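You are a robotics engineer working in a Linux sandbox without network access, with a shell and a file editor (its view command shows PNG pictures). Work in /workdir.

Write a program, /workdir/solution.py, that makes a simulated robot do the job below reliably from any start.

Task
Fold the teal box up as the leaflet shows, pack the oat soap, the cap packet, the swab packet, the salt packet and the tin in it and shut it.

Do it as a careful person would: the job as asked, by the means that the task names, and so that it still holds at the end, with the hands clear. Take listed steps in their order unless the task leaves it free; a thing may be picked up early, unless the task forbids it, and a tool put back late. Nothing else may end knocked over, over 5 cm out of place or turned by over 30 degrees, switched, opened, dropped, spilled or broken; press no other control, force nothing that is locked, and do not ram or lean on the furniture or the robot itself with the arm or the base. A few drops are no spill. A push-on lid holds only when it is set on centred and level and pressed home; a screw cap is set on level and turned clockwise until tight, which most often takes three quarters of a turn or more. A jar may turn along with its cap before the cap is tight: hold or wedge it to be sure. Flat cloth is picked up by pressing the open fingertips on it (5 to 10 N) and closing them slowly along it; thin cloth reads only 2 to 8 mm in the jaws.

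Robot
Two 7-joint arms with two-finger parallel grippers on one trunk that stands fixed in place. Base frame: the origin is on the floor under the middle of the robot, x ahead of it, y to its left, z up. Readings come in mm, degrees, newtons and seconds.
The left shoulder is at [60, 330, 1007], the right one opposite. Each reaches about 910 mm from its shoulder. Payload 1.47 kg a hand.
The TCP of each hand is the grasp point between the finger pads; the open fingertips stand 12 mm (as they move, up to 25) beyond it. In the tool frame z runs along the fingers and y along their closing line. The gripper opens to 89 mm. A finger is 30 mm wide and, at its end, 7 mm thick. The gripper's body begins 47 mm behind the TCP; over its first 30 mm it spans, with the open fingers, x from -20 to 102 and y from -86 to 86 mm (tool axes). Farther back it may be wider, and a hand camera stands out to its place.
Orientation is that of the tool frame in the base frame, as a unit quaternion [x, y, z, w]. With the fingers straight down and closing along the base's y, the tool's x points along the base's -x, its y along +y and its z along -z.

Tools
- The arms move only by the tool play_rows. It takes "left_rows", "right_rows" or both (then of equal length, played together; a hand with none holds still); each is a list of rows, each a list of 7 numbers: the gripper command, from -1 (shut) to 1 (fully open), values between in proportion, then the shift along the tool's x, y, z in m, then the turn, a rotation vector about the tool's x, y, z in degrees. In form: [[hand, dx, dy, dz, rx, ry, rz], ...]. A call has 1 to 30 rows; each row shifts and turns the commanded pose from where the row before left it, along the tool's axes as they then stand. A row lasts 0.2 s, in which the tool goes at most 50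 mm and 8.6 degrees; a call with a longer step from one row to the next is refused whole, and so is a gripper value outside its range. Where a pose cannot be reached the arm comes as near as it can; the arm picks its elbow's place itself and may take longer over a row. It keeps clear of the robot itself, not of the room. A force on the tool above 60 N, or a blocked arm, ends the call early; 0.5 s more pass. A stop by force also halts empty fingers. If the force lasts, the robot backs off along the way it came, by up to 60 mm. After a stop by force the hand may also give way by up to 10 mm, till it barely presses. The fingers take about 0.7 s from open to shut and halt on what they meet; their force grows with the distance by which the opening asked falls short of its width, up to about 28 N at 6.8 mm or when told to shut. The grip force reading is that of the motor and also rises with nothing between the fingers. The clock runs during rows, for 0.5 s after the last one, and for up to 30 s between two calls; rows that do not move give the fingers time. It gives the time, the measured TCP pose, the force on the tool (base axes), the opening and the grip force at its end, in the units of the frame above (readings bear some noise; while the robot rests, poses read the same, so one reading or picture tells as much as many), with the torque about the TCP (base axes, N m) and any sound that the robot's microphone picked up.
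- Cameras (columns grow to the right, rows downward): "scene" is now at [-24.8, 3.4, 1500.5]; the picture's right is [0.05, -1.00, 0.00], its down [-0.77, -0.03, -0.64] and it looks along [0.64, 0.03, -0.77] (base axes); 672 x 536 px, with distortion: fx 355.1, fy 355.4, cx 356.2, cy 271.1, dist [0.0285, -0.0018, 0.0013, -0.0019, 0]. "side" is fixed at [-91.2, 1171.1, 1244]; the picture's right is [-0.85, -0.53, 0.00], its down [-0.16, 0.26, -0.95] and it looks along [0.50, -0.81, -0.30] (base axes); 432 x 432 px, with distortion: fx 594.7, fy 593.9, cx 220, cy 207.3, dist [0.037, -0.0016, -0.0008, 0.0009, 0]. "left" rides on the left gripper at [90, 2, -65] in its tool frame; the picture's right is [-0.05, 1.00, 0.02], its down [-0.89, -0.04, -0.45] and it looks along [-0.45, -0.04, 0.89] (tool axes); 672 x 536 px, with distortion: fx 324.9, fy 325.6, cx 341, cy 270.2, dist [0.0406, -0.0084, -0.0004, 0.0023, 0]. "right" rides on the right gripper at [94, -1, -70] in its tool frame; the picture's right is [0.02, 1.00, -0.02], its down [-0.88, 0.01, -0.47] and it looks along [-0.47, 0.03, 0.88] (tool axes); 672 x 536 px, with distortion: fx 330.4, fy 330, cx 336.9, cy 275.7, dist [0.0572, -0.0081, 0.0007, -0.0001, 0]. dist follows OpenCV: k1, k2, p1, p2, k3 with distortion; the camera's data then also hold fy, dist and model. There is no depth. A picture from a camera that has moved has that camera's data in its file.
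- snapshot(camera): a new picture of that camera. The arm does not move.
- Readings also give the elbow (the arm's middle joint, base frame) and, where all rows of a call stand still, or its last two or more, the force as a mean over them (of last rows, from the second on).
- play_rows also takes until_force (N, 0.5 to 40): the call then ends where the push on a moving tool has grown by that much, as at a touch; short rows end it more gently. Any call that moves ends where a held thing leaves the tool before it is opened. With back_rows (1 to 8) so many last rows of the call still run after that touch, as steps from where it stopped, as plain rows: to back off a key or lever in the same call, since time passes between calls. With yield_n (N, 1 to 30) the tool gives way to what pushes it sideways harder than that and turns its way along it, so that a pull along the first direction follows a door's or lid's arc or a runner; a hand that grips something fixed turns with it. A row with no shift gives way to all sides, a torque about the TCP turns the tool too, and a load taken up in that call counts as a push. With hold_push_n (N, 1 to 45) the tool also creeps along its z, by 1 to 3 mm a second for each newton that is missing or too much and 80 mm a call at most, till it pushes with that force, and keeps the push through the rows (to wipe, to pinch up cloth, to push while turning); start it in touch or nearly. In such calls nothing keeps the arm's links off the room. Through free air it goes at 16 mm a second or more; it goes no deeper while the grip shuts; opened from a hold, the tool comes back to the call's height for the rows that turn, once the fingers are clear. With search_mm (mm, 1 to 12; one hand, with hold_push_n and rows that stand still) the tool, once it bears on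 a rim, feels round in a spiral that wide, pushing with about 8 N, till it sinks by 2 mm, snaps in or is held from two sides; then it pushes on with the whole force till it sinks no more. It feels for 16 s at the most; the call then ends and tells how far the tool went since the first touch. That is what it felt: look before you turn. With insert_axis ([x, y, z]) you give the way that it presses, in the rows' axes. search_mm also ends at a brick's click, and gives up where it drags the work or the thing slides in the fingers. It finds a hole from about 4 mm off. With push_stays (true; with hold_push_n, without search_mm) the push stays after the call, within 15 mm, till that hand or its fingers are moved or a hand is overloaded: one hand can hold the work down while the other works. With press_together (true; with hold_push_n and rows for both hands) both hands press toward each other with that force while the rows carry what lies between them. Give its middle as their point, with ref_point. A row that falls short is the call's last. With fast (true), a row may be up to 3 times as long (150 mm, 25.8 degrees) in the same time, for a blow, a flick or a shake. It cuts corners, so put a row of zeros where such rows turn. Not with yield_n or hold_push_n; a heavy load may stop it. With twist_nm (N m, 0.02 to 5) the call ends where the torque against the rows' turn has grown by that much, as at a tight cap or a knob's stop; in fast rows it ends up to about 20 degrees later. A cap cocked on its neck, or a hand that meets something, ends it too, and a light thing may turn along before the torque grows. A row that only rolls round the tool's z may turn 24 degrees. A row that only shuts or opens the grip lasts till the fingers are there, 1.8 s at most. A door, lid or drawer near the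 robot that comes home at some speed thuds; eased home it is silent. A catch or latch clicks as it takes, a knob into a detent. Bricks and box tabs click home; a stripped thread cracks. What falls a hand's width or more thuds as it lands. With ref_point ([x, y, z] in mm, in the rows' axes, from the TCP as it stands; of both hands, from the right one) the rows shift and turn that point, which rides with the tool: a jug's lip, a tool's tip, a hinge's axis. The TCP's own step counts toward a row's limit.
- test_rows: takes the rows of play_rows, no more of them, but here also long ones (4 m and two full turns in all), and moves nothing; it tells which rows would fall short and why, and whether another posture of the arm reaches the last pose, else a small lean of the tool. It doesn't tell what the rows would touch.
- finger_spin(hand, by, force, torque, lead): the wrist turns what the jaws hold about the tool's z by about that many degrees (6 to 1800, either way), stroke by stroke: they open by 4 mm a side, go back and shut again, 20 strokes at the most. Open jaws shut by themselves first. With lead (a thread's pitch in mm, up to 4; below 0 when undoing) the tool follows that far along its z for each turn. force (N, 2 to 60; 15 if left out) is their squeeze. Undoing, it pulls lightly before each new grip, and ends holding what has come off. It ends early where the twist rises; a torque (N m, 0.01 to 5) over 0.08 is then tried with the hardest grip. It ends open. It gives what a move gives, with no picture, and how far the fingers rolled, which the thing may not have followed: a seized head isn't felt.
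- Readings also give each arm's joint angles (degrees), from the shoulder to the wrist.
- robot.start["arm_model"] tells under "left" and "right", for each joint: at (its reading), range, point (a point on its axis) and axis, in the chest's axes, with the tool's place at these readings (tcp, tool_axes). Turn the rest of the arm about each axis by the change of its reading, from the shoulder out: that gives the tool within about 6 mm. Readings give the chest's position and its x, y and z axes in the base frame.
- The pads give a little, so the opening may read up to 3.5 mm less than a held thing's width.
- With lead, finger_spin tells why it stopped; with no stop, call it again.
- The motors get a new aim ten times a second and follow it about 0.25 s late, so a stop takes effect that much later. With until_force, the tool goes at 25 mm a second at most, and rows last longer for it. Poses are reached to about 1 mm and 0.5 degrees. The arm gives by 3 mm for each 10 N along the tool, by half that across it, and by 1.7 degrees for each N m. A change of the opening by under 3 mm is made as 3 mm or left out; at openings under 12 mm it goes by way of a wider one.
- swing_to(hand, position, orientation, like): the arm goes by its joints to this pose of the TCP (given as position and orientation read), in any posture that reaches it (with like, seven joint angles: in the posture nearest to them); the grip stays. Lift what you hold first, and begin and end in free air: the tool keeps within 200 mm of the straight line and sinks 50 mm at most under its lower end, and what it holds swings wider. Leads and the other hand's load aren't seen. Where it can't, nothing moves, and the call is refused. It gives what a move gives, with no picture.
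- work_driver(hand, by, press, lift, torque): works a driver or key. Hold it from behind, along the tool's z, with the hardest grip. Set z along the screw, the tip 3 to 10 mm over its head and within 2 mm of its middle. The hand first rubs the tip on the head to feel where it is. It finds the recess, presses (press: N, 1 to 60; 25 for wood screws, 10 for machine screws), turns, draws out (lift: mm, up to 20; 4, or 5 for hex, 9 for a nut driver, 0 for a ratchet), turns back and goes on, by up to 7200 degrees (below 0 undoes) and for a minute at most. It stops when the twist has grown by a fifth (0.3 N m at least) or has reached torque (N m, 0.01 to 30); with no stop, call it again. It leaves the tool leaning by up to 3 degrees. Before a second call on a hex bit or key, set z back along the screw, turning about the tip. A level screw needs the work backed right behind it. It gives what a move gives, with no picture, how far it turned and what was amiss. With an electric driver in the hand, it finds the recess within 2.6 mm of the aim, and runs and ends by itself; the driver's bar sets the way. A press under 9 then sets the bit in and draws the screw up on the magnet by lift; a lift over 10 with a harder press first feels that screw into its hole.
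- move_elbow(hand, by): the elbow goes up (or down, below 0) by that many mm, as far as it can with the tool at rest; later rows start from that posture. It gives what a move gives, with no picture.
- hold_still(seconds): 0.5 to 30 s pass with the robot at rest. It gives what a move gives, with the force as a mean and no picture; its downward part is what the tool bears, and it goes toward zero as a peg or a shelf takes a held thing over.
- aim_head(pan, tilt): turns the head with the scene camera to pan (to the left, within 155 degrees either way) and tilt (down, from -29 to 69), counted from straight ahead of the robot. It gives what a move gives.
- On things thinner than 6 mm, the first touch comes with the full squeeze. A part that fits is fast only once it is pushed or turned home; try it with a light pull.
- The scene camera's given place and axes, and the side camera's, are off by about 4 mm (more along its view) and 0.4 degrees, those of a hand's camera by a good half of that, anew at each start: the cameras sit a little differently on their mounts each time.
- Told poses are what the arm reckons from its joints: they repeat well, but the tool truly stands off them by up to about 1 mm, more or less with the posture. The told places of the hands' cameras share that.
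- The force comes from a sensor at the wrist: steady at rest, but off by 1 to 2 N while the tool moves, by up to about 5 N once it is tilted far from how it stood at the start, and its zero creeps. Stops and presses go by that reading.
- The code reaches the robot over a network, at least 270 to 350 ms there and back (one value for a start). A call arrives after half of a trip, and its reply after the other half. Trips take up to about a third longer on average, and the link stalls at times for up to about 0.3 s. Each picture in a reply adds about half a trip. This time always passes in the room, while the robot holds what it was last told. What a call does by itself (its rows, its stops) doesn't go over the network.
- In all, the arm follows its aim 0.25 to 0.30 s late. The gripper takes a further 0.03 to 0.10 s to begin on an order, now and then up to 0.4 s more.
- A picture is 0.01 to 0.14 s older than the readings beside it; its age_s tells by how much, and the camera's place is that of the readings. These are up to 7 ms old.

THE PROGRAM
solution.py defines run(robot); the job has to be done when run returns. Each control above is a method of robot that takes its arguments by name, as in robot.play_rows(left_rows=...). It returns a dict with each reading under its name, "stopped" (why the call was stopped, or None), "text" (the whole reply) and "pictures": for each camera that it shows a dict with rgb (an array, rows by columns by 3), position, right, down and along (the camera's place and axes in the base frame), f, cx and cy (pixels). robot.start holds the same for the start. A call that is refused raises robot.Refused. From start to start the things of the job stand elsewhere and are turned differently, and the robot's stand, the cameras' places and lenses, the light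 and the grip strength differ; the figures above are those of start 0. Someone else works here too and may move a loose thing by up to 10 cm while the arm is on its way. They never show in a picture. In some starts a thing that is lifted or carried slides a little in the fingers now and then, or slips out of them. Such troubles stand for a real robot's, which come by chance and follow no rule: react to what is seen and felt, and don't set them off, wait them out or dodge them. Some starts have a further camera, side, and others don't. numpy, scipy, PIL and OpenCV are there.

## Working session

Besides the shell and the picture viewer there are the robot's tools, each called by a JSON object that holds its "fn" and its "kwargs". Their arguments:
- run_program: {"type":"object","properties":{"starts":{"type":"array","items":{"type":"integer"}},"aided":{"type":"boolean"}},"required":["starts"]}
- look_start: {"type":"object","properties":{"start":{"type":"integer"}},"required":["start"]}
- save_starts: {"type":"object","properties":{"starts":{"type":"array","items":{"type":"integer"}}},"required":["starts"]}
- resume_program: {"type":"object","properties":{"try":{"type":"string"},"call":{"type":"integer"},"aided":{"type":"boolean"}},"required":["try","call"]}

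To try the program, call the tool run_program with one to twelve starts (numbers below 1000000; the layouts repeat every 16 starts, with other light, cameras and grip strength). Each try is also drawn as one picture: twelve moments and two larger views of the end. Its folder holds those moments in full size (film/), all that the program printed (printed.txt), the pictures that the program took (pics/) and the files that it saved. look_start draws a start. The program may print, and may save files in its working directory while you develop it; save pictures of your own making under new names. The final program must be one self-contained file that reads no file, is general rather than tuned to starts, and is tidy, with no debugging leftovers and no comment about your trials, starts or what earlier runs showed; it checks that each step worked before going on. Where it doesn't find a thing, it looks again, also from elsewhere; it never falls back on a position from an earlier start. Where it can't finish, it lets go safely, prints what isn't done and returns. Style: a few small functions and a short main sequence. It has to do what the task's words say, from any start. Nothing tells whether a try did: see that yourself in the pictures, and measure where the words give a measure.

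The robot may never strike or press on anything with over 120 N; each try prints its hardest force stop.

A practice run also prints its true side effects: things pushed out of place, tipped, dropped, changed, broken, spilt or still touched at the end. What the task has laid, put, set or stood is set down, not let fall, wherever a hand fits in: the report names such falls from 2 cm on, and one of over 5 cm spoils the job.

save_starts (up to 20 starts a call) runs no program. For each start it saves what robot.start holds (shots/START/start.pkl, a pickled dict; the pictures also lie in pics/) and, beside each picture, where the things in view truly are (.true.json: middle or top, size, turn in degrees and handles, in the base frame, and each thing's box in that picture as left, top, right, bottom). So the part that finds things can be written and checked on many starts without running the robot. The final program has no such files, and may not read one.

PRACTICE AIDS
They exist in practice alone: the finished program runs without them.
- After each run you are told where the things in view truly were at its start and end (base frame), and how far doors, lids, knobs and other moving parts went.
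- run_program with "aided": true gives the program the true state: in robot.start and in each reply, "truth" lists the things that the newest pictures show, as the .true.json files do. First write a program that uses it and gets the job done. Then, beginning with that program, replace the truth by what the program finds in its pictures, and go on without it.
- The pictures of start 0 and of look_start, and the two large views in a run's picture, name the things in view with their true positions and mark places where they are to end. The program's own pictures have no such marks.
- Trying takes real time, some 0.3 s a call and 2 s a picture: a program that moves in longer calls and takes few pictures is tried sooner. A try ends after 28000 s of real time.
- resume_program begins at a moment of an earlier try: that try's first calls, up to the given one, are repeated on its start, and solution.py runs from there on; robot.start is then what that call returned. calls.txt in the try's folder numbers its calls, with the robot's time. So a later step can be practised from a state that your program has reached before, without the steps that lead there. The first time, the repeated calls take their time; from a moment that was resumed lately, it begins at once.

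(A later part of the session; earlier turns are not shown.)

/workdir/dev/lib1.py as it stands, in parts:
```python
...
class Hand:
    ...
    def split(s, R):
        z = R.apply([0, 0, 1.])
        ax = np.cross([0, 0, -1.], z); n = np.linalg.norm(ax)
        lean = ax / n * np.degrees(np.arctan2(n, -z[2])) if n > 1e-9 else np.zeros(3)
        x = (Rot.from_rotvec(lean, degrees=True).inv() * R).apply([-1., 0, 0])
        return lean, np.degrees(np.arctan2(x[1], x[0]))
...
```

{"fn": "run_program", "kwargs": {"starts": [0,1,3,6,7,10,13,14], "aided": true}}

```text
start 0: the program ran to its end; ended at 209 s after 97 calls; force stops 1, the hardest at 75 N; side effects: guest box lid is still touched; guest box right dust is still touched; guest box right front ear is still touched; picture: runs/062_start0/film.png
truly, at the start (base frame, mm): teal box middle [584.0, 24.0, 744.0], turned 27.0 degrees; oat soap middle [700.0, 462.0, 752.0], turned 68.0 degrees; teal box inside top [583.0, 25.0, 745.0], turned 27.0 degrees; cap packet middle [617.0, -381.0, 752.0], turned -132.0 degrees; swab packet middle [457.0, 432.0, 752.0], turned 65.0 degrees; salt packet middle [766.0, -243.0, 753.0], turned 56.0 degrees; tin middle [596.0, -233.0, 752.0], turned 86.0 degrees; teal box left lid wing middle [389.0, 181.0, 744.0], turned to 0.0 degrees (shut 90.0, open 0.0); teal box lid middle [481.0, 224.0, 744.0], turned to 0.0 degrees (shut 90.0, open 0.0); teal box left back ear middle [434.0, 75.0, 744.0], turned to 0.0 degrees (shut 90.0, open 0.0); teal box lid flap middle [432.0, 319.0, 744.0], turned to 0.0 degrees (shut 90.0, open 0.0); teal box back wall middle [531.0, 126.0, 744.0], turned to -0.0 degrees (shut 90.0, open 0.0); teal box right lid wing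 middle [569.0, 274.0, 744.0], turned to 0.0 degrees (shut 90.0, open 0.0); teal box right back ear middle [630.0, 176.0, 744.0], turned to 0.0 degrees (shut 90.0, open 0.0); teal box left side middle [485.0, -26.0, 744.0], turned to -0.0 degrees (shut 90.0, open 0.0); teal box right side middle [682.0, 75.0, 744.0], turned to -0.0 degrees (shut 90.0, open 0.0)
truly, at the end (base frame, mm): teal box middle [544.0, -10.0, 744.0], turned 21.0 degrees; oat soap middle [700.0, 462.0, 752.0], turned 68.0 degrees; teal box inside top [544.0, -9.0, 745.0], turned 21.0 degrees; cap packet middle [583.0, -449.0, 752.0], turned -132.0 degrees; swab packet middle [452.0, 457.0, 752.0], turned 66.0 degrees; salt packet middle [766.0, -243.0, 753.0], turned 56.0 degrees; tin middle [452.0, -443.0, 752.0], turned 85.0 degrees; teal box right front ear middle [688.0, -77.0, 744.0], turned to 0.0 degrees (shut 90.0, open 0.0); teal box right lid wing middle [557.0, 240.0, 744.0], turned to 0.0 degrees (shut 90.0, open 0.0); teal box inner wall middle [606.0, -171.0, 744.0], turned to 0.1 degrees (shut 90.0, open 0.0); teal box wall top middle [596.0, -144.0, 744.0], turned to -0.1 degrees (shut 90.0, open 0.0); teal box lid flap middle [426.0, 299.0, 744.0], turned to 0.2 degrees (shut 90.0, open 0.0); teal box front wall middle [585.0, -117.0, 744.0], turned to 0.0 degrees (shut 90.0, open 0.0); teal box lid middle [464.0, 200.0, 744.0], turned to -0.0 degrees (shut 90.0, open 0.0); teal box right side middle [647.0, 30.0, 744.0], turned to 0.1 degrees (shut 90.0, open 0.0); teal box right back ear middle [606.0, 135.0, 744.0], turned to 0.0 degrees (shut 90.0, open 0.0)
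truly, parts that move: teal box left lid wing turns from 90 (shut) to 0 (open) degrees: 0 at the start, 0 to 0 on the way, 0 at the end; teal box lid turns from 90 (shut) to 0 (open) degrees: 0 at the start, 0 to 0 on the way, -0 at the end; teal box left back ear turns from 90 (shut) to 0 (open) degrees: 0 at the start, 0 to 0 on the way, 0 at the end; teal box lid flap turns from 90 (shut) to 0 (open) degrees: 0 at the start, 0 to 0.2 on the way, 0.2 at the end; teal box back wall turns from 90 (shut) to 0 (open) degrees: -0 at the start, -0 to -0 on the way, 0 at the end; teal box right lid wing turns from 90 (shut) to 0 (open) degrees: 0 at the start, 0 to 0 on the way, 0 at the end; teal box right back ear turns from 90 (shut) to 0 (open) degrees: 0 at the start, 0 to 0 on the way, 0 at the end; teal box left side turns from 90 (shut) to 0 (open) degrees: -0 at the start, -0 to -0 on the way, 0 at the end

start 1: the program ran to its end; ended at 1035 s after 510 calls; force stops 0; side effects: none; picture: runs/062_start1/film.png
truly, at the start (base frame, mm): teal box middle [609.0, -215.0, 746.0], turned -15.0 degrees; oat soap middle [825.0, 206.0, 755.0], turned 73.0 degrees; teal box inside top [609.0, -213.0, 747.0], turned -15.0 degrees; cap packet middle [539.0, -588.0, 754.0], turned -31.0 degrees; swab packet middle [454.0, -450.0, 754.0], turned 98.0 degrees; salt packet middle [597.0, 237.0, 755.0], turned -133.0 degrees; tin middle [754.0, -457.0, 755.0], turned -32.0 degrees; teal box left back ear middle [531.0, -77.0, 746.0], turned to 0.0 degrees (shut 90.0, open 0.0); teal box left lid wing middle [569.0, 32.0, 746.0], turned to 0.0 degrees (shut 90.0, open 0.0); teal box left side middle [502.0, -186.0, 746.0], turned to -0.0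 degrees (shut 90.0, open 0.0); teal box back wall middle [638.0, -104.0, 746.0], turned to -0.0 degrees (shut 90.0, open 0.0); teal box lid middle [666.0, 3.0, 746.0], turned to 0.0 degrees (shut 90.0, open 0.0); teal box left front ear middle [473.0, -297.0, 746.0], turned to -0.0 degrees (shut 90.0, open 0.0); teal box lid flap middle [694.0, 105.0, 746.0], turned to 0.0 degrees (shut 90.0, open 0.0); teal box inner wall middle [565.0, -382.0, 746.0], turned to -0.0 degrees (shut 90.0, open 0.0); teal box wall top middle [572.0, -353.0, 746.0], turned to -0.0 degrees (shut 90.0, open 0.0)
truly, at the end (base frame, mm): teal box middle [485.0, -532.0, 746.0], turned 11.0 degrees; oat soap middle [463.0, -140.0, 755.0], turned 86.0 degrees; teal box inside top [485.0, -531.0, 747.0], turned 11.0 degrees; cap packet middle [440.0, -480.0, 756.0], turned -78.0 degrees; swab packet middle [487.0, -555.0, 756.0], turned 100.0 degrees; salt packet middle [560.0, -150.0, 755.0], turned -94.0 degrees; tin middle [513.0, -463.0, 757.0], turned -102.0 degrees; teal box right lid wing middle [522.0, -294.0, 774.0], turned to 90.9 degrees (shut 90.0, open 0.0); teal box lid flap middle [426.0, -215.0, 772.0], turned to 49.5 degrees (shut 90.0, open 0.0); teal box lid middle [444.0, -312.0, 752.0], turned to -2.8 degrees (shut 90.0, open 0.0); teal box left lid wing middle [367.0, -323.0, 774.0], turned to 95.5 degrees (shut 90.0, open 0.0); teal box back wall middle [465.0, -420.0, 748.0], turned to 4.0 degrees (shut 90.0, open 0.0); teal box right back ear middle [524.0, -437.0, 774.0], turned to 86.6 degrees (shut 90.0, open 0.0); teal box left back ear middle [415.0, -458.0, 774.0], turned to 86.6 degrees (shut 90.0, open 0.0); teal box right side middle [568.0, -517.0, 774.0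], turned to 89.2 degrees (shut 90.0, open 0.0); teal box left side middle [403.0, -548.0, 774.0], turned to 89.2 degrees (shut 90.0, open 0.0)
truly, parts that move: teal box left back ear turns from 90 (shut) to 0 (open) degrees: 0 at the start, -45.2 to 154.9 on the way, 86.6 at the end; teal box left lid wing turns from 90 (shut) to 0 (open) degrees: 0 at the start, 0 to 163.5 on the way, 95.5 at the end; teal box left side turns from 90 (shut) to 0 (open) degrees: -0 at the start, -0 to 154 on the way, 89.2 at the end; teal box back wall turns from 90 (shut) to 0 (open) degrees: -0 at the start, -0.1 to 42.3 on the way, 4 at the end; teal box lid turns from 90 (shut) to 0 (open) degrees: 0 at the start, -2.8 to 11.1 on the way, -2.8 at the end; teal box left front ear turns from 90 (shut) to 0 (open) degrees: -0 at the start, -45.3 to 156.7 on the way, 89.6 at the end; teal box lid flap turns from 90 (shut) to 0 (open) degrees: 0 at the start, 0 to 94.7 on the way, 49.5 at the end; teal box inner wall turns from 90 (shut) to 0 (open) degrees: -0 at the start, -2.3 to 105.1 on the way, 90.3 at the end

start 3: the program ran to its end; ended at 474 s after 224 calls; force stops 1, the hardest at 78 N; side effects: guest box is still touched; guest box left back ear is still touched; picture: runs/062_start3/film.png
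truly, at the start (base frame, mm): teal box middle [446.0, -73.0, 750.0], turned -21.0 degrees; oat soap middle [381.0, -348.0, 759.0], turned 174.0 degrees; teal box inside top [447.0, -72.0, 751.0], turned -21.0 degrees; cap packet middle [494.0, 341.0, 758.0], turned -98.0 degrees; swab packet middle [567.0, -319.0, 759.0], turned 68.0 degrees; salt packet middle [652.0, 328.0, 759.0], turned -27.0 degrees; tin middle [627.0, -388.0, 758.0], turned -40.0 degrees; teal box right front ear middle [509.0, -219.0, 750.0], turned to -0.0 degrees (shut 90.0, open 0.0); teal box inner wall middle [385.0, -234.0, 750.0], turned to -0.0 degrees (shut 90.0, open 0.0); teal box wall top middle [395.0, -207.0, 750.0], turned to -0.0 degrees (shut 90.0, open 0.0); teal box front wall middle [406.0, -180.0, 750.0], turned to -0.0 degrees (shut 90.0, open 0.0); teal box right side middle [550.0, -113.0, 750.0], turned to -0.0 degrees (shut 90.0, open 0.0); teal box left lid wing middle [433.0, 176.0, 750.0], turned to 0.0 degrees (shut 90.0, open 0.0); teal box left front ear middle [303.0, -140.0, 750.0], turned to -0.0 degrees (shut 90.0, open 0.0); teal box lid middle [527.0, 137.0, 750.0], turned to 0.0 degrees (shut 90.0, open 0.0); teal box left back ear middle [384.0, 72.0, 750.0], turned to 0.0 degrees (shut 90.0, open 0.0)
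truly, at the end (base frame, mm): teal box middle [395.0, -119.0, 750.0], turned 3.0 degrees; oat soap middle [513.0, -577.0, 759.0], turned 174.0 degrees; teal box inside top [395.0, -118.0, 751.0], turned 3.0 degrees; cap packet middle [512.0, 373.0, 758.0], turned -99.0 degrees; swab packet middle [427.0, -472.0, 759.0], turned 69.0 degrees; salt packet middle [652.0, 328.0, 759.0], turned -27.0 degrees; tin middle [555.0, -444.0, 758.0], turned -40.0 degrees; teal box left back ear middle [291.0, -13.0, 775.0], turned to -24.7 degrees (shut 90.0, open 0.0); teal box left front ear middle [341.0, -207.0, 781.0], turned to 89.8 degrees (shut 90.0, open 0.0); teal box right front ear middle [461.0, -202.0, 783.0], turned to 87.6 degrees (shut 90.0, open 0.0); teal box front wall middle [401.0, -233.0, 750.0], turned to 0.0 degrees (shut 90.0, open 0.0); teal box left side middle [308.0, -124.0, 777.0], turned to 82.1 degrees (shut 90.0, open 0.0); teal box right side middle [485.0, -115.0, 777.0], turned to 76.0 degrees (shut 90.0, open 0.0); teal box left lid wing middle [283.0, 104.0, 750.0], turned to 0.0 degrees (shut 90.0, open 0.0); teal box wall top middle [402.0, -263.0, 750.0], turned to 1.1 degrees (shut 90.0, open 0.0); teal box inner wall middle [404.0, -292.0, 751.0], turned to -0.0 degrees (shut 90.0, open 0.0)
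truly, parts that move: teal box right front ear turns from 90 (shut) to 0 (open) degrees: -0 at the start, -29.7 to 155.6 on the way, 87.6 at the end; teal box inner wall turns from 90 (shut) to 0 (open) degrees: -0 at the start, -0 to -0 on the way, -0 at the end; teal box wall top turns from 90 (shut) to 0 (open) degrees: -0 at the start, -0 to 1.1 on the way, 1.1 at the end; teal box front wall turns from 90 (shut) to 0 (open) degrees: -0 at the start, -0 to -0 on the way, 0 at the end; teal box right side turns from 90 (shut) to 0 (open) degrees: -0 at the start, -0 to 150.7 on the way, 76 at the end; teal box left lid wing turns from 90 (shut) to 0 (open) degrees: 0 at the start, 0 to 0 on the way, 0 at the end; teal box left front ear turns from 90 (shut) to 0 (open) degrees: -0 at the start, -50.6 to 158.9 on the way, 89.8 at the end; teal box lid turns from 90 (shut) to 0 (open) degrees: 0 at the start, 0 to 0 on the way, -0 at the end

start 6: the program ran to its end; ended at 224 s after 100 calls; force stops 0; side effects: guest box roll is still touched; guest box lid is still touched; guest box flap is still touched; guest box left front ear is still touched; picture: runs/062_start6/film.png
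truly, at the start (base frame, mm): teal box middle [436.0, 95.0, 739.0], turned 148.0 degrees; oat soap middle [443.0, 344.0, 748.0], turned 109.0 degrees; teal box inside top [435.0, 94.0, 740.0], turned 148.0 degrees; cap packet middle [556.0, 359.0, 747.0], turned -136.0 degrees; swab packet middle [576.0, -490.0, 747.0], turned 170.0 degrees; salt packet middle [702.0, -255.0, 748.0], turned 19.0 degrees; tin middle [408.0, -312.0, 748.0], turned 176.0 degrees; teal box right front ear middle [402.0, 250.0, 739.0], turned to -0.0 degrees (shut 90.0, open 0.0); teal box front wall middle [496.0, 192.0, 739.0], turned to -0.0 degrees (shut 90.0, open 0.0); teal box right side middle [342.0, 153.0, 739.0], turned to -0.0 degrees (shut 90.0, open 0.0); teal box wall top middle [511.0, 217.0, 739.0], turned to -0.0 degrees (shut 90.0, open 0.0); teal box left lid wing middle [402.0, -153.0, 739.0], turned to 0.0 degrees (shut 90.0, open 0.0); teal box inner wall middle [527.0, 242.0, 739.0], turned to -0.0 degrees (shut 90.0, open 0.0); teal box left back ear middle [470.0, -59.0, 739.0], turned to 0.0 degrees (shut 90.0, open 0.0); teal box left front ear middle [590.0, 134.0, 739.0], turned to -0.0 degrees (shut 90.0, open 0.0); teal box lid middle [318.0, -96.0, 739.0], turned to -0.0 degrees (shut 90.0, open 0.0)
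truly, at the end (base frame, mm): teal box middle [403.0, 115.0, 739.0], turned 172.0 degrees; oat soap middle [416.0, 449.0, 748.0], turned 108.0 degrees; teal box inside top [403.0, 114.0, 740.0], turned 172.0 degrees; cap packet middle [546.0, 447.0, 747.0], turned -135.0 degrees; swab packet middle [576.0, -490.0, 747.0], turned 170.0 degrees; salt packet middle [702.0, -255.0, 748.0], turned 19.0 degrees; tin middle [406.0, -371.0, 748.0], turned 177.0 degrees; teal box left front ear middle [529.0, 212.0, 739.0], turned to 0.0 degrees (shut 90.0, open 0.0); teal box lid flap middle [356.0, -212.0, 739.0], turned to 0.0 degrees (shut 90.0, open 0.0); teal box inner wall middle [428.0, 286.0, 739.0], turned to 0.0 degrees (shut 90.0, open 0.0); teal box wall top middle [424.0, 257.0, 739.0], turned to -0.0 degrees (shut 90.0, open 0.0); teal box right lid wing middle [270.0, -96.0, 739.0], turned to -0.0 degrees (shut 90.0, open 0.0); teal box front wall middle [419.0, 228.0, 739.0], turned to -0.0 degrees (shut 90.0, open 0.0); teal box lid middle [371.0, -107.0, 739.0], turned to 0.0 degrees (shut 90.0, open 0.0); teal box left side middle [513.0, 100.0, 739.0], turned to 0.0 degrees (shut 90.0, open 0.0); teal box right front ear middle [310.0, 244.0, 739.0], turned to 0.0 degrees (shut 90.0, open 0.0)
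truly, parts that move: teal box right front ear turns from 90 (shut) to 0 (open) degrees: -0 at the start, -0 to -0 on the way, 0 at the end; teal box front wall turns from 90 (shut) to 0 (open) degrees: -0 at the start, -0 to -0 on the way, -0 at the end; teal box right side turns from 90 (shut) to 0 (open) degrees: -0 at the start, -0 to -0 on the way, 0 at the end; teal box wall top turns from 90 (shut) to 0 (open) degrees: -0 at the start, -0 to -0 on the way, -0 at the end; teal box left lid wing turns from 90 (shut) to 0 (open) degrees: 0 at the start, 0 to 0 on the way, 0 at the end; teal box inner wall turns from 90 (shut) to 0 (open) degrees: -0 at the start, -0 to -0 on the way, 0 at the end; teal box left back ear turns from 90 (shut) to 0 (open) degrees: 0 at the start, 0 to 0 on the way, 0 at the end; teal box left front ear turns from 90 (shut) to 0 (open) degrees: -0 at the start, -0 to -0 on the way, 0 at the end

start 7: the program ran to its end; ended at 592 s after 287 calls; force stops 0; side effects: guest box is still touched; guest box front is still touched; guest box inner is still touched; picture: runs/062_start7/film.png
truly, at the start (base frame, mm): teal box middle [589.0, 94.0, 738.0], turned -5.0 degrees; oat soap middle [426.0, 431.0, 747.0], turned 139.0 degrees; teal box inside top [589.0, 95.0, 739.0], turned -5.0 degrees; cap packet middle [753.0, 486.0, 746.0], turned 140.0 degrees; swab packet middle [857.0, -94.0, 745.0], turned 34.0 degrees; salt packet middle [691.0, -251.0, 747.0], turned -17.0 degrees; tin middle [517.0, -165.0, 747.0], turned -168.0 degrees; teal box left front ear middle [469.0, -11.0, 738.0], turned to -0.0 degrees (shut 90.0, open 0.0); teal box inner wall middle [574.0, -78.0, 738.0], turned to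 -0.0 degrees (shut 90.0, open 0.0); teal box wall top middle [577.0, -49.0, 738.0], turned to -0.0 degrees (shut 90.0, open 0.0); teal box front wall middle [579.0, -20.0, 738.0], turned to -0.0 degrees (shut 90.0, open 0.0); teal box left side middle [478.0, 103.0, 738.0], turned to -0.0 degrees (shut 90.0, open 0.0); teal box left back ear middle [488.0, 216.0, 738.0], turned to 0.0 degrees (shut 90.0, open 0.0); teal box left lid wing middle [506.0, 330.0, 738.0], turned to 0.0 degrees (shut 90.0, open 0.0); teal box right front ear middle [689.0, -29.0, 738.0], turned to -0.0 degrees (shut 90.0, open 0.0); teal box back wall middle [598.0, 208.0, 738.0], turned to -0.0 degrees (shut 90.0, open 0.0)
truly, at the end (base frame, mm): teal box middle [494.0, -124.0, 738.0], turned 6.0 degrees; oat soap middle [401.0, 498.0, 747.0], turned 138.0 degrees; teal box inside top [494.0, -122.0, 739.0], turned 6.0 degrees; cap packet middle [578.0, 545.0, 746.0], turned 141.0 degrees; swab packet middle [857.0, -94.0, 745.0], turned 34.0 degrees; salt packet middle [669.0, -479.0, 747.0], turned -18.0 degrees; tin middle [545.0, -442.0, 747.0], turned -168.0 degrees; teal box inner wall middle [501.0, -198.0, 769.0], turned to 107.4 degrees (shut 90.0, open 0.0); teal box front wall middle [503.0, -211.0, 765.0], turned to 89.0 degrees (shut 90.0, open 0.0); teal box wall top middle [502.0, -209.0, 793.0], turned to 53.7 degrees (shut 90.0, open 0.0); teal box left front ear middle [449.0, -213.0, 764.0], turned to 89.6 degrees (shut 90.0, open 0.0); teal box right front ear middle [557.0, -202.0, 765.0], turned to 89.6 degrees (shut 90.0, open 0.0); teal box left back ear middle [432.0, -45.0, 764.0], turned to 91.5 degrees (shut 90.0, open 0.0); teal box right back ear middle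 [540.0, -33.0, 765.0], turned to 88.1 degrees (shut 90.0, open 0.0); teal box back wall middle [482.0, -10.0, 738.0], turned to 0.0 degrees (shut 90.0, open 0.0); teal box left side middle [411.0, -132.0, 765.0], turned to 91.3 degrees (shut 90.0, open 0.0)
truly, parts that move: teal box left front ear turns from 90 (shut) to 0 (open) degrees: -0 at the start, -52.5 to 170.6 on the way, 89.6 at the end; teal box inner wall turns from 90 (shut) to 0 (open) degrees: -0 at the start, -0 to 117.9 on the way, 107.4 at the end; teal box wall top turns from 90 (shut) to 0 (open) degrees: -0 at the start, -0.2 to 53.7 on the way, 53.7 at the end; teal box front wall turns from 90 (shut) to 0 (open) degrees: -0 at the start, -0 to 89 on the way, 89 at the end; teal box left side turns from 90 (shut) to 0 (open) degrees: -0 at the start, -0 to 155.8 on the way, 91.3 at the end; teal box left back ear turns from 90 (shut) to 0 (open) degrees: 0 at the start, -52.4 to 162.6 on the way, 91.5 at the end; teal box left lid wing turns from 90 (shut) to 0 (open) degrees: 0 at the start, 0 to 0 on the way, 0 at the end; teal box right front ear turns from 90 (shut) to 0 (open) degrees: -0 at the start, -27.8 to 154.1 on the way, 89.6 at the end

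start 10: the program ran to its end; ended at 253 s after 111 calls; force stops 0; side effects: guest box front is still touched; picture: runs/062_start10/film.png
truly, at the start (base frame, mm): teal box middle [622.0, -184.0, 745.0], turned 43.0 degrees; oat soap middle [512.0, -521.0, 754.0], turned 0.0 degrees; teal box inside top [621.0, -183.0, 746.0], turned 43.0 degrees; cap packet middle [481.0, -383.0, 753.0], turned -131.0 degrees; swab packet middle [717.0, 244.0, 754.0], turned -178.0 degrees; salt packet middle [537.0, -452.0, 755.0], turned -37.0 degrees; tin middle [617.0, 216.0, 754.0], turned 167.0 degrees; teal box right lid wing middle [541.0, 53.0, 745.0], turned to 0.0 degrees (shut 90.0, open 0.0); teal box left side middle [541.0, -259.0, 745.0], turned to -0.0 degrees (shut 90.0, open 0.0); teal box lid middle [469.0, -19.0, 745.0], turned to -0.0 degrees (shut 90.0, open 0.0); teal box left back ear middle [464.0, -175.0, 745.0], turned to 0.0 degrees (shut 90.0, open 0.0); teal box lid flap middle [397.0, 59.0, 745.0], turned to -0.0 degrees (shut 90.0, open 0.0); teal box right back ear middle [626.0, -26.0, 745.0], turned to 0.0 degrees (shut 90.0, open 0.0); teal box back wall middle [544.0, -100.0, 745.0], turned to -0.0 degrees (shut 90.0, open 0.0); teal box left front ear middle [619.0, -342.0, 745.0], turned to -0.0 degrees (shut 90.0, open 0.0); teal box left lid wing middle [392.0, -85.0, 745.0], turned to 0.0 degrees (shut 90.0, open 0.0)
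truly, at the end (base frame, mm): teal box middle [606.0, -186.0, 745.0], turned 41.0 degrees; oat soap middle [512.0, -521.0, 754.0], turned 0.0 degrees; teal box inside top [605.0, -185.0, 746.0], turned 41.0 degrees; cap packet middle [646.0, -519.0, 753.0], turned -129.0 degrees; swab packet middle [748.0, 384.0, 754.0], turned 180.0 degrees; salt packet middle [581.0, -633.0, 755.0], turned -39.0 degrees; tin middle [623.0, 351.0, 754.0], turned 166.0 degrees; teal box front wall middle [681.0, -272.0, 745.0], turned to -0.0 degrees (shut 90.0, open 0.0); teal box wall top middle [700.0, -295.0, 745.0], turned to 0.1 degrees (shut 90.0, open 0.0); teal box inner wall middle [719.0, -317.0, 745.0], turned to 0.0 degrees (shut 90.0, open 0.0); teal box lid flap middle [390.0, 65.0, 745.0], turned to -1.5 degrees (shut 90.0, open 0.0); teal box left front ear middle [597.0, -344.0, 745.0], turned to 0.1 degrees (shut 90.0, open 0.0); teal box right front ear middle [764.0, -200.0, 745.0], turned to 0.1 degrees (shut 90.0, open 0.0); teal box right lid wing middle [534.0, 53.0, 745.0], turned to 0.0 degrees (shut 90.0, open 0.0); teal box left side middle [523.0, -258.0, 745.0], turned to 0.5 degrees (shut 90.0, open 0.0); teal box lid middle [459.0, -16.0, 745.0], turned to -0.1 degrees (shut 90.0, open 0.0)
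truly, parts that move: teal box right lid wing turns from 90 (shut) to 0 (open) degrees: 0 at the start, 0 to 0 on the way, 0 at the end; teal box left side turns from 90 (shut) to 0 (open) degrees: -0 at the start, -0 to 0.5 on the way, 0.5 at the end; teal box lid turns from 90 (shut) to 0 (open) degrees: -0 at the start, -0.1 to -0 on the way, -0.1 at the end; teal box left back ear turns from 90 (shut) to 0 (open) degrees: 0 at the start, 0 to 0 on the way, 0 at the end; teal box lid flap turns from 90 (shut) to 0 (open) degrees: -0 at the start, -1.5 to -0 on the way, -1.5 at the end; teal box right back ear turns from 90 (shut) to 0 (open) degrees: 0 at the start, 0 to 0 on the way, 0 at the end; teal box back wall turns from 90 (shut) to 0 (open) degrees: -0 at the start, -0 to -0 on the way, 0 at the end; teal box left front ear turns from 90 (shut) to 0 (open) degrees: -0 at the start, -0 to 0.1 on the way, 0.1 at the end

start 13: the program ran to its end; ended at 300 s after 137 calls; force stops 1, the hardest at 60 N; side effects: guest box inner is still touched; picture: runs/062_start13/film.png
truly, at the start (base frame, mm): teal box middle [440.0, 8.0, 739.0], turned 14.0 degrees; oat soap middle [486.0, -340.0, 748.0], turned -137.0 degrees; teal box inside top [440.0, 9.0, 740.0], turned 14.0 degrees; cap packet middle [366.0, -318.0, 747.0], turned -11.0 degrees; swab packet middle [604.0, -259.0, 746.0], turned 96.0 degrees; salt packet middle [518.0, 385.0, 748.0], turned -41.0 degrees; tin middle [381.0, 299.0, 750.0], turned 75.0 degrees; teal box back wall middle [412.0, 119.0, 739.0], turned to -0.0 degrees (shut 90.0, open 0.0); teal box lid middle [384.0, 226.0, 739.0], turned to -0.0 degrees (shut 90.0, open 0.0); teal box right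 back ear middle [519.0, 145.0, 739.0], turned to 0.0 degrees (shut 90.0, open 0.0); teal box right lid wing middle [482.0, 255.0, 739.0], turned to 0.0 degrees (shut 90.0, open 0.0); teal box left back ear middle [305.0, 90.0, 739.0], turned to 0.0 degrees (shut 90.0, open 0.0); teal box left lid wing middle [285.0, 204.0, 739.0], turned to 0.0 degrees (shut 90.0, open 0.0); teal box right side middle [548.0, 36.0, 739.0], turned to -0.0 degrees (shut 90.0, open 0.0); teal box lid flap middle [358.0, 329.0, 739.0], turned to 0.0 degrees (shut 90.0, open 0.0); teal box left side middle [333.0, -20.0, 739.0], turned to -0.0 degrees (shut 90.0, open 0.0)
truly, at the end (base frame, mm): teal box middle [443.0, -28.0, 739.0], turned 13.0 degrees; oat soap middle [435.0, -524.0, 748.0], turned -138.0 degrees; teal box inside top [442.0, -27.0, 740.0], turned 13.0 degrees; cap packet middle [368.0, -442.0, 747.0], turned -12.0 degrees; swab packet middle [519.0, -465.0, 746.0], turned 93.0 degrees; salt packet middle [547.0, 452.0, 748.0], turned -42.0 degrees; tin middle [377.0, 449.0, 748.0], turned 75.0 degrees; teal box right front ear middle [575.0, -115.0, 739.0], turned to 0.0 degrees (shut 90.0, open 0.0); teal box wall top middle [474.0, -168.0, 739.0], turned to 0.0 degrees (shut 90.0, open 0.0); teal box lid flap middle [370.0, 295.0, 739.0], turned to 0.0 degrees (shut 90.0, open 0.0); teal box inner wall middle [480.0, -197.0, 739.0], turned to 0.0 degrees (shut 90.0, open 0.0); teal box front wall middle [468.0, -140.0, 739.0], turned to -0.0 degrees (shut 90.0, open 0.0); teal box left lid wing middle [294.0, 172.0, 739.0], turned to 0.0 degrees (shut 90.0, open 0.0); teal box lid middle [394.0, 191.0, 739.0], turned to 0.0 degrees (shut 90.0, open 0.0); teal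 box right side middle [551.0, -4.0, 739.0], turned to 0.0 degrees (shut 90.0, open 0.0); teal box left front ear middle [360.0, -164.0, 739.0], turned to 0.0 degrees (shut 90.0, open 0.0)
truly, parts that move: teal box back wall turns from 90 (shut) to 0 (open) degrees: -0 at the start, -0 to -0 on the way, 0 at the end; teal box lid turns from 90 (shut) to 0 (open) degrees: -0 at the start, -0 to -0 on the way, 0 at the end; teal box right back ear turns from 90 (shut) to 0 (open) degrees: 0 at the start, 0 to 0 on the way, 0 at the end; teal box right lid wing turns from 90 (shut) to 0 (open) degrees: 0 at the start, 0 to 0 on the way, 0 at the end; teal box left back ear turns from 90 (shut) to 0 (open) degrees: 0 at the start, 0 to 0 on the way, 0 at the end; teal box left lid wing turns from 90 (shut) to 0 (open) degrees: 0 at the start, 0 to 0 on the way, 0 at the end; teal box right side turns from 90 (shut) to 0 (open) degrees: -0 at the start, -0 to -0 on the way, 0 at the end; teal box lid flap turns from 90 (shut) to 0 (open) degrees: 0 at the start, 0 to 0 on the way, 0 at the end

start 14: the program ran to its end; ended at 213 s after 106 calls; force stops 0; side effects: none; picture: runs/062_start14/film.png
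truly, at the start (base frame, mm): teal box middle [544.0, -126.0, 739.0], turned 3.0 degrees; oat soap middle [416.0, -421.0, 748.0], turned 135.0 degrees; teal box inside top [544.0, -125.0, 740.0], turned 3.0 degrees; cap packet middle [542.0, -418.0, 747.0], turned 0.0 degrees; swab packet middle [804.0, 201.0, 748.0], turned -177.0 degrees; salt packet middle [411.0, 268.0, 748.0], turned 91.0 degrees; tin middle [647.0, -289.0, 749.0], turned -101.0 degrees; teal box lid middle [534.0, 98.0, 739.0], turned to -0.0 degrees (shut 90.0, open 0.0); teal box left lid wing middle [432.0, 97.0, 739.0], turned to 0.0 degrees (shut 90.0, open 0.0); teal box back wall middle [539.0, -12.0, 739.0], turned to -0.0 degrees (shut 90.0, open 0.0); teal box left back ear middle [429.0, -18.0, 739.0], turned to 0.0 degrees (shut 90.0, open 0.0); teal box lid flap middle [529.0, 204.0, 739.0], turned to 0.0 degrees (shut 90.0, open 0.0); teal box right lid wing middle [635.0, 107.0, 739.0], turned to 0.0 degrees (shut 90.0, open 0.0); teal box inner wall middle [552.0, -299.0, 739.0], turned to 0.0 degrees (shut 90.0, open 0.0); teal box right back ear middle [649.0, -8.0, 739.0], turned to 0.0 degrees (shut 90.0, open 0.0); teal box left front ear middle [439.0, -245.0, 739.0], turned to -0.0 degrees (shut 90.0, open 0.0)
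truly, at the end (base frame, mm): teal box middle [544.0, -126.0, 739.0], turned 3.0 degrees; oat soap middle [416.0, -421.0, 748.0], turned 135.0 degrees; teal box inside top [544.0, -125.0, 740.0], turned 3.0 degrees; cap packet middle [504.0, -533.0, 747.0], turned 0.0 degrees; swab packet middle [804.0, 201.0, 748.0], turned -177.0 degrees; salt packet middle [411.0, 268.0, 748.0], turned 91.0 degrees; tin middle [647.0, -289.0, 749.0], turned -101.0 degrees; teal box lid flap middle [529.0, 204.0, 739.0], turned to 0.0 degrees (shut 90.0, open 0.0); teal box right lid wing middle [635.0, 107.0, 739.0], turned to 0.0 degrees (shut 90.0, open 0.0); teal box lid middle [534.0, 98.0, 739.0], turned to -0.0 degrees (shut 90.0, open 0.0)
truly, parts that move: teal box lid turns from 90 (shut) to 0 (open) degrees: -0 at the start, -0 to -0 on the way, -0 at the end; teal box left lid wing turns from 90 (shut) to 0 (open) degrees: 0 at the start, 0 to 0 on the way, 0 at the end; teal box back wall turns from 90 (shut) to 0 (open) degrees: -0 at the start, -0 to -0 on the way, -0 at the end; teal box left back ear turns from 90 (shut) to 0 (open) degrees: 0 at the start, 0 to 0 on the way, 0 at the end; teal box lid flap turns from 90 (shut) to 0 (open) degrees: 0 at the start, 0 to 0 on the way, 0 at the end; teal box right lid wing turns from 90 (shut) to 0 (open) degrees: 0 at the start, 0 to 0 on the way, 0 at the end; teal box inner wall turns from 90 (shut) to 0 (open) degrees: 0 at the start, 0 to 0 on the way, 0 at the end; teal box right back ear turns from 90 (shut) to 0 (open) degrees: 0 at the start, 0 to 0 on the way, 0 at the end
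```

```bash
cd /workdir; for s in 0 6 10 13; do echo "== $s"; grep -E '!!|Trouble:|Error' runs/062_start$s/log.txt | cut -c1-260; grep -E "slide" runs/062_start$s/detail.txt | grep -v '!!' | grep -E '^[0-9]' | cut -c1-220; done; for s in 1 3 7; do echo == $s; grep -E "prepare/slide" runs/062_start$s/detail.txt | cut -c1-220 | head -3; done
```

```text
== 0
[97 t208]   !! ['prepare', 'slide'] stops so far: 1, the hardest at 75 N stopped in row 9 (left hand): the force on the tool passed its limit at 75 N (the readings are from after the stop); the commanded pose is now the measured one
<run_path>.Trouble: stopped in row 9 (left hand): the force on the tool passed its limit at 75 N (the readings are from after the stop); the commanded pose is now the measured one
95 t201 slide/visit R [ 94.3 -166.3 -0.6] F[-0.2 -0.1 2.4] g0 q[25, 67, -12, 46, 13, 64, 78]  (array([ 0.7, -0.6,  0.3]), -0.3, 0)
96 t206 slide/visit L [ 89.4 327.4 -0.9] F[-1.9 0.7 4.5] g0 q[-2, 17, -2, 132, 2, 30, 112]  (array([ 0.7, -0.6,  0.3]), -0.3, 0)
97 t208 prepare/slide L [ 66. 257.8 1.2] F[0.6 1.5 2.4] g0 q[3, 19, 2, 130, -1, 31, 110] R [ 23.9 -182.6 -1.1] F[-1.9 -0.7 3.7] g0 q[28, 52, -14, 75, 14, 55, 80]  (array([-50.3, -12.5,   0.3]), -6.3, 0)
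== 6
[100 t224]   !! ['prepare', 'slide'] right hand out of reach, approached as far as the arm can: row 12 (row 12: joint 7 at its end (1 is at the shoulder); short by 5.0 mm and 1.0 degrees)
<run_path>.Trouble: a pose is out of reach
97 t209 slide/visit L [ 94.3 -166.5 -1.1] F[-1.2 0. 3.9] g0 q[18, 34, -4, 106, 3, 40, 71]  (array([ 1.1, -0.1,  0.3]), -0.2, 0)
98 t216 slide/visit R [-70. 317.9 137.6] F[ 0.1 0.6 -0.2] g0 q[88, -53, -35, 163, -30, 67, -104]  (array([ 1.1, -0.1,  0.3]), -0.2, 0)
99 t221 slide/visit R [-88.8 329.2 -2. ] F[ 0.1 -0.1 0.2] g0 q[108, -33, -71, 173, -61, 36, -142]  (array([ 1.1, -0.1,  0.3]), -0.2, 0)
100 t224 prepare/slide L [ -21.8 -182.5 -1. ] F[1.9 0.1 3.3] g0 q[19, 19, -10, 131, 7, 30, 86] R [ 15. 328.1 -1.5] F[-0.1 2.1 2. ] g0 q[102, -72, -88, 165, -83, 73, -175]  (array([-37. ,   0.1,   0.3]), 23.8, 0)
== 10
[111 t253]   !! ['prepare', 'slide'] left hand out of reach, approached as far as the arm can: row 19 (row 19: joint 7 at its end (1 is at the shoulder); short by 3.0 mm and 1.0 degrees)
<run_path>.Trouble: a pose is out of reach
108 t236 slide/visit R [ 93.4 -166.4 0.3] F[-0.1 0.2 5.1] g0 q[11, 68, -10, 45, 10, 60, 50]  (array([-1.1, -0.9, -1.1]), -0.2, 0)
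109 t242 slide/visit L [-70. 317.6 137.5] F[-0.1 -0.1 0. ] g0 q[35, -2, 14, 129, 0, 53, -122]  (array([-1.1, -0.9, -1.1]), -0.2, 0)
110 t247 slide/visit L [-88.9 329.7 -1.9] F[-0.1 -0.1 -0.1] g0 q[37, 14, 14, 138, -7, 29, -170]  (array([-1.1, -0.9, -1.1]), -0.2, 0)
111 t253 prepare/slide L [ 73.6 374.6 -2.1] F[-0.2 -0.2 -0.4] g0 q[-55, 78, 88, 135, -83, 80, -175] R [ -27.6 -115.2 0.4] F[ 2.7 -1.5 5.7] g0 q[18, 44, -18, 88, 16, 50, 77]  (array([-14.1,   8.5,  -1.1]), -2.2, 0)
== 13
[137 t300]   !! ['prepare', 'slide'] stops so far: 1, the hardest at 60 N stopped in row 8 (left hand): the force on the tool passed its limit at 60 N (the readings are from after the stop); the commanded pose is now the measured one
<run_path>.Trouble: stopped in row 8 (left hand): the force on the tool passed its limit at 60 N (the readings are from after the stop); the commanded pose is now the measured one
135 t292 slide/visit R [ 95. -166.8 -1.3] F[-0.3 -0.7 3.1] g0 q[27, 32, -6, 109, 5, 39, 93]  (array([ 0.2,  0.3, -0.3]), 0.5, 0)
136 t297 slide/visit L [-89.4 329.7 -1.7] F[-0.1 -0.3 0.4] g0 q[-7, -23, 22, 180, 22, 23, 98]  (array([ 0.2,  0.3, -0.3]), 0.5, 0)
137 t300 prepare/slide L [-77.6 290.5 -0.3] F[ 0.3 -0.4 2.3] g0 q[-6, -17, 27, 175, 20, 22, 101] R [ 65.6 -182.9 0.8] F[-0.7 -0.1 1.6] g0 q[27, 27, -7, 117, 6, 35, 94]  (array([ -6.9, -35.1,  -0.3]), -1.5, 0)
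== 1
69 t150 prepare/slide L [-88.5 398.4 -1. ] F[ 2.7 -1.3 4.9] g0 q[28, 38, -17, 100, 15, 44, 89] R [ -0.8 -73.3 0.5] F[0.2 0.5 6.2] g0 q[13, 28, -8, 114, 6, 38, 95]  (array([-102.3,   31.2,    0.1]), 8.7, 0)
70 t154 prepare/slide L [-83.5 406.9 198.9] F[ 0.1 -0.1 0.1] g0 q[29, 24, -21, 86, 9, 71, 92] R [ 7.1 -80.9 199.6] F[-0.2 -0.1 -0.3] g0 q[14, 13, -11, 100, 2, 67, 97]  (array([-98.5,  24.9,   0.1]), 8.7, 0)
80 t178 prepare/slide L [ 67.9 367.9 -0.9] F[ 1. -1.3 4.2] g0 q[22, 36, -10, 101, 9, 44, 94] R [ -93.7 -117.5 -1.3] F[-0.3 -3.7 3.2] g0 q[2, 4, 7, 151, -1, 25, 104]  (array([-8.4, 44.8,  0.1]), 0.7, 0)
== 3
110 t249 prepare/slide L [-84.8 267.5 1. ] F[2.8 1.1 4.9] g0 q[25, 12, -8, 139, 2, 29, 108] R [ 112. -170.8 -0.6] F[-3.7 -0.1 5.5] g0 q[2, 14, 5, 136, -2, 30, 96]  (array([-5.3, -7.3, -0.1]), 2.9, 0)
111 t251 prepare/slide L [-83.5 275.6 200.5] F[ 0.2 -0.7 0.3] g0 q[24, -9, -8, 125, -2, 64, 110] R [ 122.3 -175.6 199.3] F[ 0.3 -0.3 -0.9] g0 q[1, -6, 5, 122, 1, 64, 93]  (array([-5.3, -7.3, -0.1]), 2.9, 0)
121 t277 prepare/slide L [-67. 278.6 -1. ] F[1.8 4.3 5.3] g0 q[28, 12, -11, 140, 4, 28, 107] R [ 110.1 -170.3 -0.7] F[ 0.7 -2.4 2.6] g0 q[-4, 14, 11, 136, -6, 30, 98]  (array([-30.8, -52.1,  -0.1]), 21.1, 0)
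== 7
112 t248 prepare/slide L [-50.8 111. -0.8] F[0.8 1.2 5.5] g0 q[27, 26, -13, 121, 10, 34, 102] R [ 36.7 -363.2 -1.3] F[-0. -1.2 1.8] g0 q[21, 32, -16, 112, 13, 38, 82]  (array([ -70.2, -199.3,   -0. ]), 6.6, 0)
113 t251 prepare/slide L [-46.3 119. 199.6] F[ 0.4 -0.1 -0.2] g0 q[29, 7, -16, 110, 2, 64, 106] R [ 43.7 -367.3 200.6] F[-0.4 -0.6 0.1] g0 q[23, 15, -20, 99, 5, 66, 87]  (array([ -70.4, -197.3,   -0. ]), 6.6, 0)
123 t275 prepare/slide L [ 55.3 305.5 -2.6] F[-0. 2.3 0.4] g0 q[20, 25, -6, 121, 4, 34, 106] R [ 89.1 -175.5 -1.5] F[-0.4 -0.5 4.2] g0 q[11, 30, -5, 112, 4, 37, 88]  (array([ -8.2, -19.9,  -0. ]), 3.1, 0)
```

```bash
cd /workdir && cat > dev/det.sh <<'EOF'
#!/bin/bash
# det.sh run from to [keep-regex]
awk -v a=$2 -v b=$3 '$1+0>=a && $1+0<=b' /workdir/runs/$1/detail.txt | python3 -c "
import sys,re
for l in sys.stdin:
    l=re.sub(r'\b([fn]?[A-Z]+)=(\S+) ',lambda m: m.group(0) if re.fullmatch('${4:-.*}',m.group(1)) else '',l)
    l=re.sub(r' t\d+ \w+/',' ',l).replace('(array(','').replace('),','')
    if not '$5': l=re.sub(r'q\[.*?\]','',l)
    print(' '.join(l.split())[:230])"
EOF
chmod +x dev/det.sh; for s in 3 7 14 1; do echo "== $s"; grep -E '!!|Trouble:|Error|Trying' runs/062_start$s/log.txt | cut -c1-200; done; dev/det.sh 062_start3 214 224 'nS|nBE' q; echo; dev/det.sh 062_start7 266 290 'FW|WT|IW'; echo; dev/det.sh 061_start12 218 241 'FW|WT|IW'; grep -E "grasp|found" runs/062_start14/log.txt | head -8
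```

```text
== 3
[224 t474]   !! ['fold_ear', 'visit'] stops so far: 1, the hardest at 78 N stopped in row 16 (left hand): the force on the tool passed its limit at 78 N (the readings are from after the stop); the com
<run_path>.Trouble: stopped in row 16 (left hand): the force on the tool passed its limit at 78 N (the readings are from after the stop); the commanded pose is now the measured one
== 7
[141 t310]   !! ['fold_up', 'prise'] the right forearm leant on something, up to 13 N
[142 t312]   !! ['fold_up', 'prise'] the right forearm leant on something, up to 22 N
[143 t313]   !! ['fold_up', 'prise'] the right forearm leant on something, up to 24 N
[145 t315]   !! ['fold_up', 'prise'] the right forearm leant on something, up to 8 N
[146 t316]   !! ['fold_up', 'prise'] the right forearm leant on something, up to 20 N
[147 t318]   !! ['fold_up', 'prise'] the right forearm leant on something, up to 23 N
[287 t592]   !! ['fold_front', 'roll_front'] stopped in row 4 (right hand): the held thing left the tool; the commanded pose is now the measured one
<run_path>.Trouble: stopped in row 4 (right hand): the held thing left the tool; the commanded pose is now the measured one
== 14
<run_path>.Trouble: the cap packet is nowhere to be seen
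== 1
[243 t502]   !! ['fold_front', 'press'] heard: click, click
<run_path>.Trouble: the fingers found nothing to press on
215 lift L [ -3.6 32.4 129.1] F[-0.5 -0.5 0.8] g0 q[36, 6, 12, 128, 25, 32, 121] nS=82 nBE=-25 [ 0.7, 2.3, -0.1] 0.3, 0)
216 stand_by L [ 0.4 397.2 207.6] F[-0.6 -0.2 1.1] g0 q[12, -32, -17, 145, 15, 66, 85] nS=82 [ 0.7, 2.3, -0.1] 0.3, 0)
217 settle L [ -0.7 405.3 230.5] F[-0.3 -0.2 0.7] g0 q[7, -31, 1, 139, 1, 72, 100] nS=82 [ 0.7, 2.3, -0.1] 0.3, 0)
219 visit R [ 0.6 -31.1 6.8] F[-1.1 -0.5 -0.4] g0 q[7, 4, 14, 150, 49, 27, 64] nS=82 nBE=-25 [ 0.7, 2.3, -0.1] 0.3, 0)
220 press R [ 0.6 -31.1 6.3] F[-4.3 1.4 27.9] g0 q[7, 4, 15, 151, 51, 26, 62] nS=82 nBE=-25 [ 0.7, 2.3, -0.1] 0.3, 0)
224 visit L [-124.7 141.8 30.7] F[-1.7 2.2 5.4] g0 q[16, -1, 42, 149, -1, 31, 151] nS=82 nBE=-25 [ 0.6, 1.3, -0.1] 0.3, 0)

267 visit R [ 0.5 -218.8 -0.8] F[-0.3 0.4 2.3] g0 [-0.3, 1.2, -0. ] 0.3, 0)
268 prise R [ 0.1 -218.8 -0.8] F[-0.2 -0.3 6.3] g0 [-0.3, 1.2, -0. ] 0.3, 0)
269 prise R [ 0. -214.4 -0.6] F[-0.4 -3.7 5.9] g0 [-0.3, 1.2, -0. ] 0.3, 0)
270 prise R [ -0.2 -212.7 -0.4] F[-0.3 -9.2 6.2] g0 [-0.2, 2.2, -0. ] 0.3, 0)
271 prise R [ -0.3 -212.3 -0.4] F[ 0.6 -10.9 4.1] g0 [-0.2, 2.2, -0. ] 0.3, 0)
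272 prise R [ 0.1 -182.4 47.3] F[-1.5 -5.7 7.5] g0 WT=10 IW=54 [-0. , 4.2, -0. ] -0.7, 0)
273 prise R [ 0.1 -224.3 10.1] F[-0.1 -0.4 0.2] g0 IW=24 [-0.1, 3.2, -0. ] -0.7, 0)
274 raise_front R [ -0.8 -93.9 67.5] F[-0.3 -0.8 2.6] g0 FW=70 WT=13 IW=61 [ 0.9, 3.1, -0. ] -0.7, 0)
275 raise_front R [ -0.3 -88.5 58.9] F[ 0.9 -1. 1.9] g0 FW=72 WT=13 IW=89 [ 0.9, 3.1, -0. ] -0.7, 0)
276 press R [ -0.6 -92.1 55.7] F[-0.4 -5.6 13.7] g0 FW=68 WT=12 IW=97 [ 0.9, 3.1, -0. ] -0.7, 0)
277 press R [ -0.9 -97.1 53.2] F[ 1.2 -7.4 16.5] g0 FW=62 WT=12 IW=103 [ 0.9, 3.1, -0. ] -0.7, 0)
278 press R [ -0.9 -99.2 52.3] F[-0.6 -1.9 21.6] g0 FW=60 WT=12 IW=104 [ 0.9, 3.1, -0. ] -0.7, 0)
279 raise_front R [ -0.4 -82.5 57.5] F[-8.8 -9.3 38.2] g0 FW=77 WT=14 IW=100 [ 0.9, 3.1, -0. ] -0.7, 0)
280 raise_front R [ -0.2 -84. 56.6] F[ -6.8 -10.4 38.6] g0 FW=74 WT=36 IW=79 [ 0.9, 3.1, -0. ] -0.7, 0)
281 lift R [ -3.7 -85.3 152.1] F[ 0.1 -0.7 -0.5] g0 WT=40 IW=58 [ 0.9, 3.1, -0. ] -0.7, 0)
285 visit R [ -0.9 -99. 45.8] F[ 0.8 -0.5 0. ] g80 FW=41 WT=40 IW=58 [ 0.9, 3.1, -0. ] -0.7, 0)
286 roll_front R [ -0.5 -72. 33.4] F[-9.1 3.7 24.4] g33 FW=86 WT=8 IW=118 [ 0.9, 3.1, -0. ] -0.7, 0)
287 roll_front R [ -0.4 -81.1 15.7] F[ 0.5 -0.9 -0.5] g19 FW=89 WT=54 IW=107 [ 1.3, -1.9, -0. ] 0.3, 0)

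218 visit R [ -0.8 -219.2 0.6] F[-1.3 -0.2 4.9] g0 [-0.4, 0.2, 0.6] 0.3, 0)
219 prise R [ 0.1 -214. 0.7] F[-0.7 -4.5 6.3] g0 [-0.4, 0.2, 0.6] 0.3, 0)
220 prise R [ -0.1 -213.9 0.8] F[ 1.5 -10.9 3.3] g0 [-0.4, 0.2, 0.6] 0.3, 0)
221 prise R [ -1.6 -182. 45.1] F[ 0.3 -2. 1.1] g0 WT=13 IW=54 [-0.3, 1.2, 0.6] 0.3, 0)
222 prise R [ -1.3 -224.6 8.9] F[ 0.2 -0. 0.1] g0 IW=24 [-0.3, 1.2, 0.6] -0.7, 0)
223 raise_front R [ -0.9 -94. 66.9] F[ 1. -0.9 1.9] g0 FW=74 WT=12 IW=60 [-0.3, 1.2, 0.6] -0.7, 0)
224 raise_front R [ -1.1 -88.5 59.5] F[ 0.4 -1.1 4. ] g0 FW=76 WT=12 IW=88 [-0.3, 1.2, 0.6] -0.7, 0)
225 press R [ -0.9 -91.7 58.2] F[-1.9 -4.9 17.1] g0 FW=73 WT=13 IW=92 [-0.3, 1.2, 0.6] -0.7, 0)
226 press R [ -1.1 -96.1 56.4] F[ 0.9 -6.9 18.3] g0 FW=68 WT=13 IW=97 [-0.3, 1.2, 0.6] -0.7, 0)
227 raise_front R [ -0.8 -70.3 55.9] F[-1.1 -0.1 23. ] g0 FW=89 WT=93 IW=52 [-0.3, 1.2, 0.6] -0.7, 0)
228 raise_front R [ -0.8 -70.2 55.5] F[-2.8 -0.6 30.3] g0 FW=89 WT=98 IW=52 [-0.3, 1.2, 0.6] -0.7, 0)
229 lift R [ -3.8 -70.5 145.8] F[ 0.6 -0.2 -0.1] g0 WT=52 IW=52 [-0.3, 1.2, 0.6] -0.7, 0)
233 visit R [ -1.6 -99.8 44.6] F[ 0.3 -0.1 0. ] g80 FW=49 WT=52 IW=52 [0.7, 1.2, 0.6] -0.7, 0)
234 roll_front R [ -1.1 -76.8 20.1] F[ 0.7 0.5 -0.1] g28 FW=88 WT=71 IW=80 [0.7, 1.2, 0.6] -0.7, 0)
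235 roll_front R [ -0.7 -81.1 12. ] F[-0.6 2.7 3.6] g16 FW=89 WT=84 IW=85 [0.7, 1.2, 0.6] -0.7, 0)
236 roll_front R [ -0.4 -85.2 12.3] F[-0.9 3.6 4.8] g6 FW=90 WT=74 IW=106 [0.7, 1.2, 0.6] -0.7, 0)
237 roll_front R [ -1.5 -75.5 11.1] F[ 0.2 -0.2 0. ] g30 FW=90 WT=78 IW=101 [0.7, 1.2, 0.6] -0.7, 0)
238 lift R [ -0.9 -75.1 110.1] F[ 0.2 -0. 0.6] g30 FW=90 WT=78 IW=101 [0.7, 1.2, 0.6] -0.7, 0)
239 visit R [ -1.1 -87.2 56.3] F[-0.1 -0.8 1.4] g0 FW=90 WT=84 IW=95 [0.7, 1.2, 0.6] -0.7, 0)
240 press R [ -1. -86.8 55.4] F[-0.8 -0.1 18.6] g0 FW=90 WT=89 IW=90 [0.7, 1.2, 0.6] -0.7, 0)
241 press R [ -1.3 -86.3 55. ] F[-0.6 0.4 23.4] g0 FW=90 WT=89 IW=90 [0.7, 1.2, 0.6] -0.7, 0)
[28 t68] found cap packet 0.64 [-0.9 -0.2 -8.6] [ -16.8 -292.2   -0.8] -93
[28 t68] grasp 50 0 30
```

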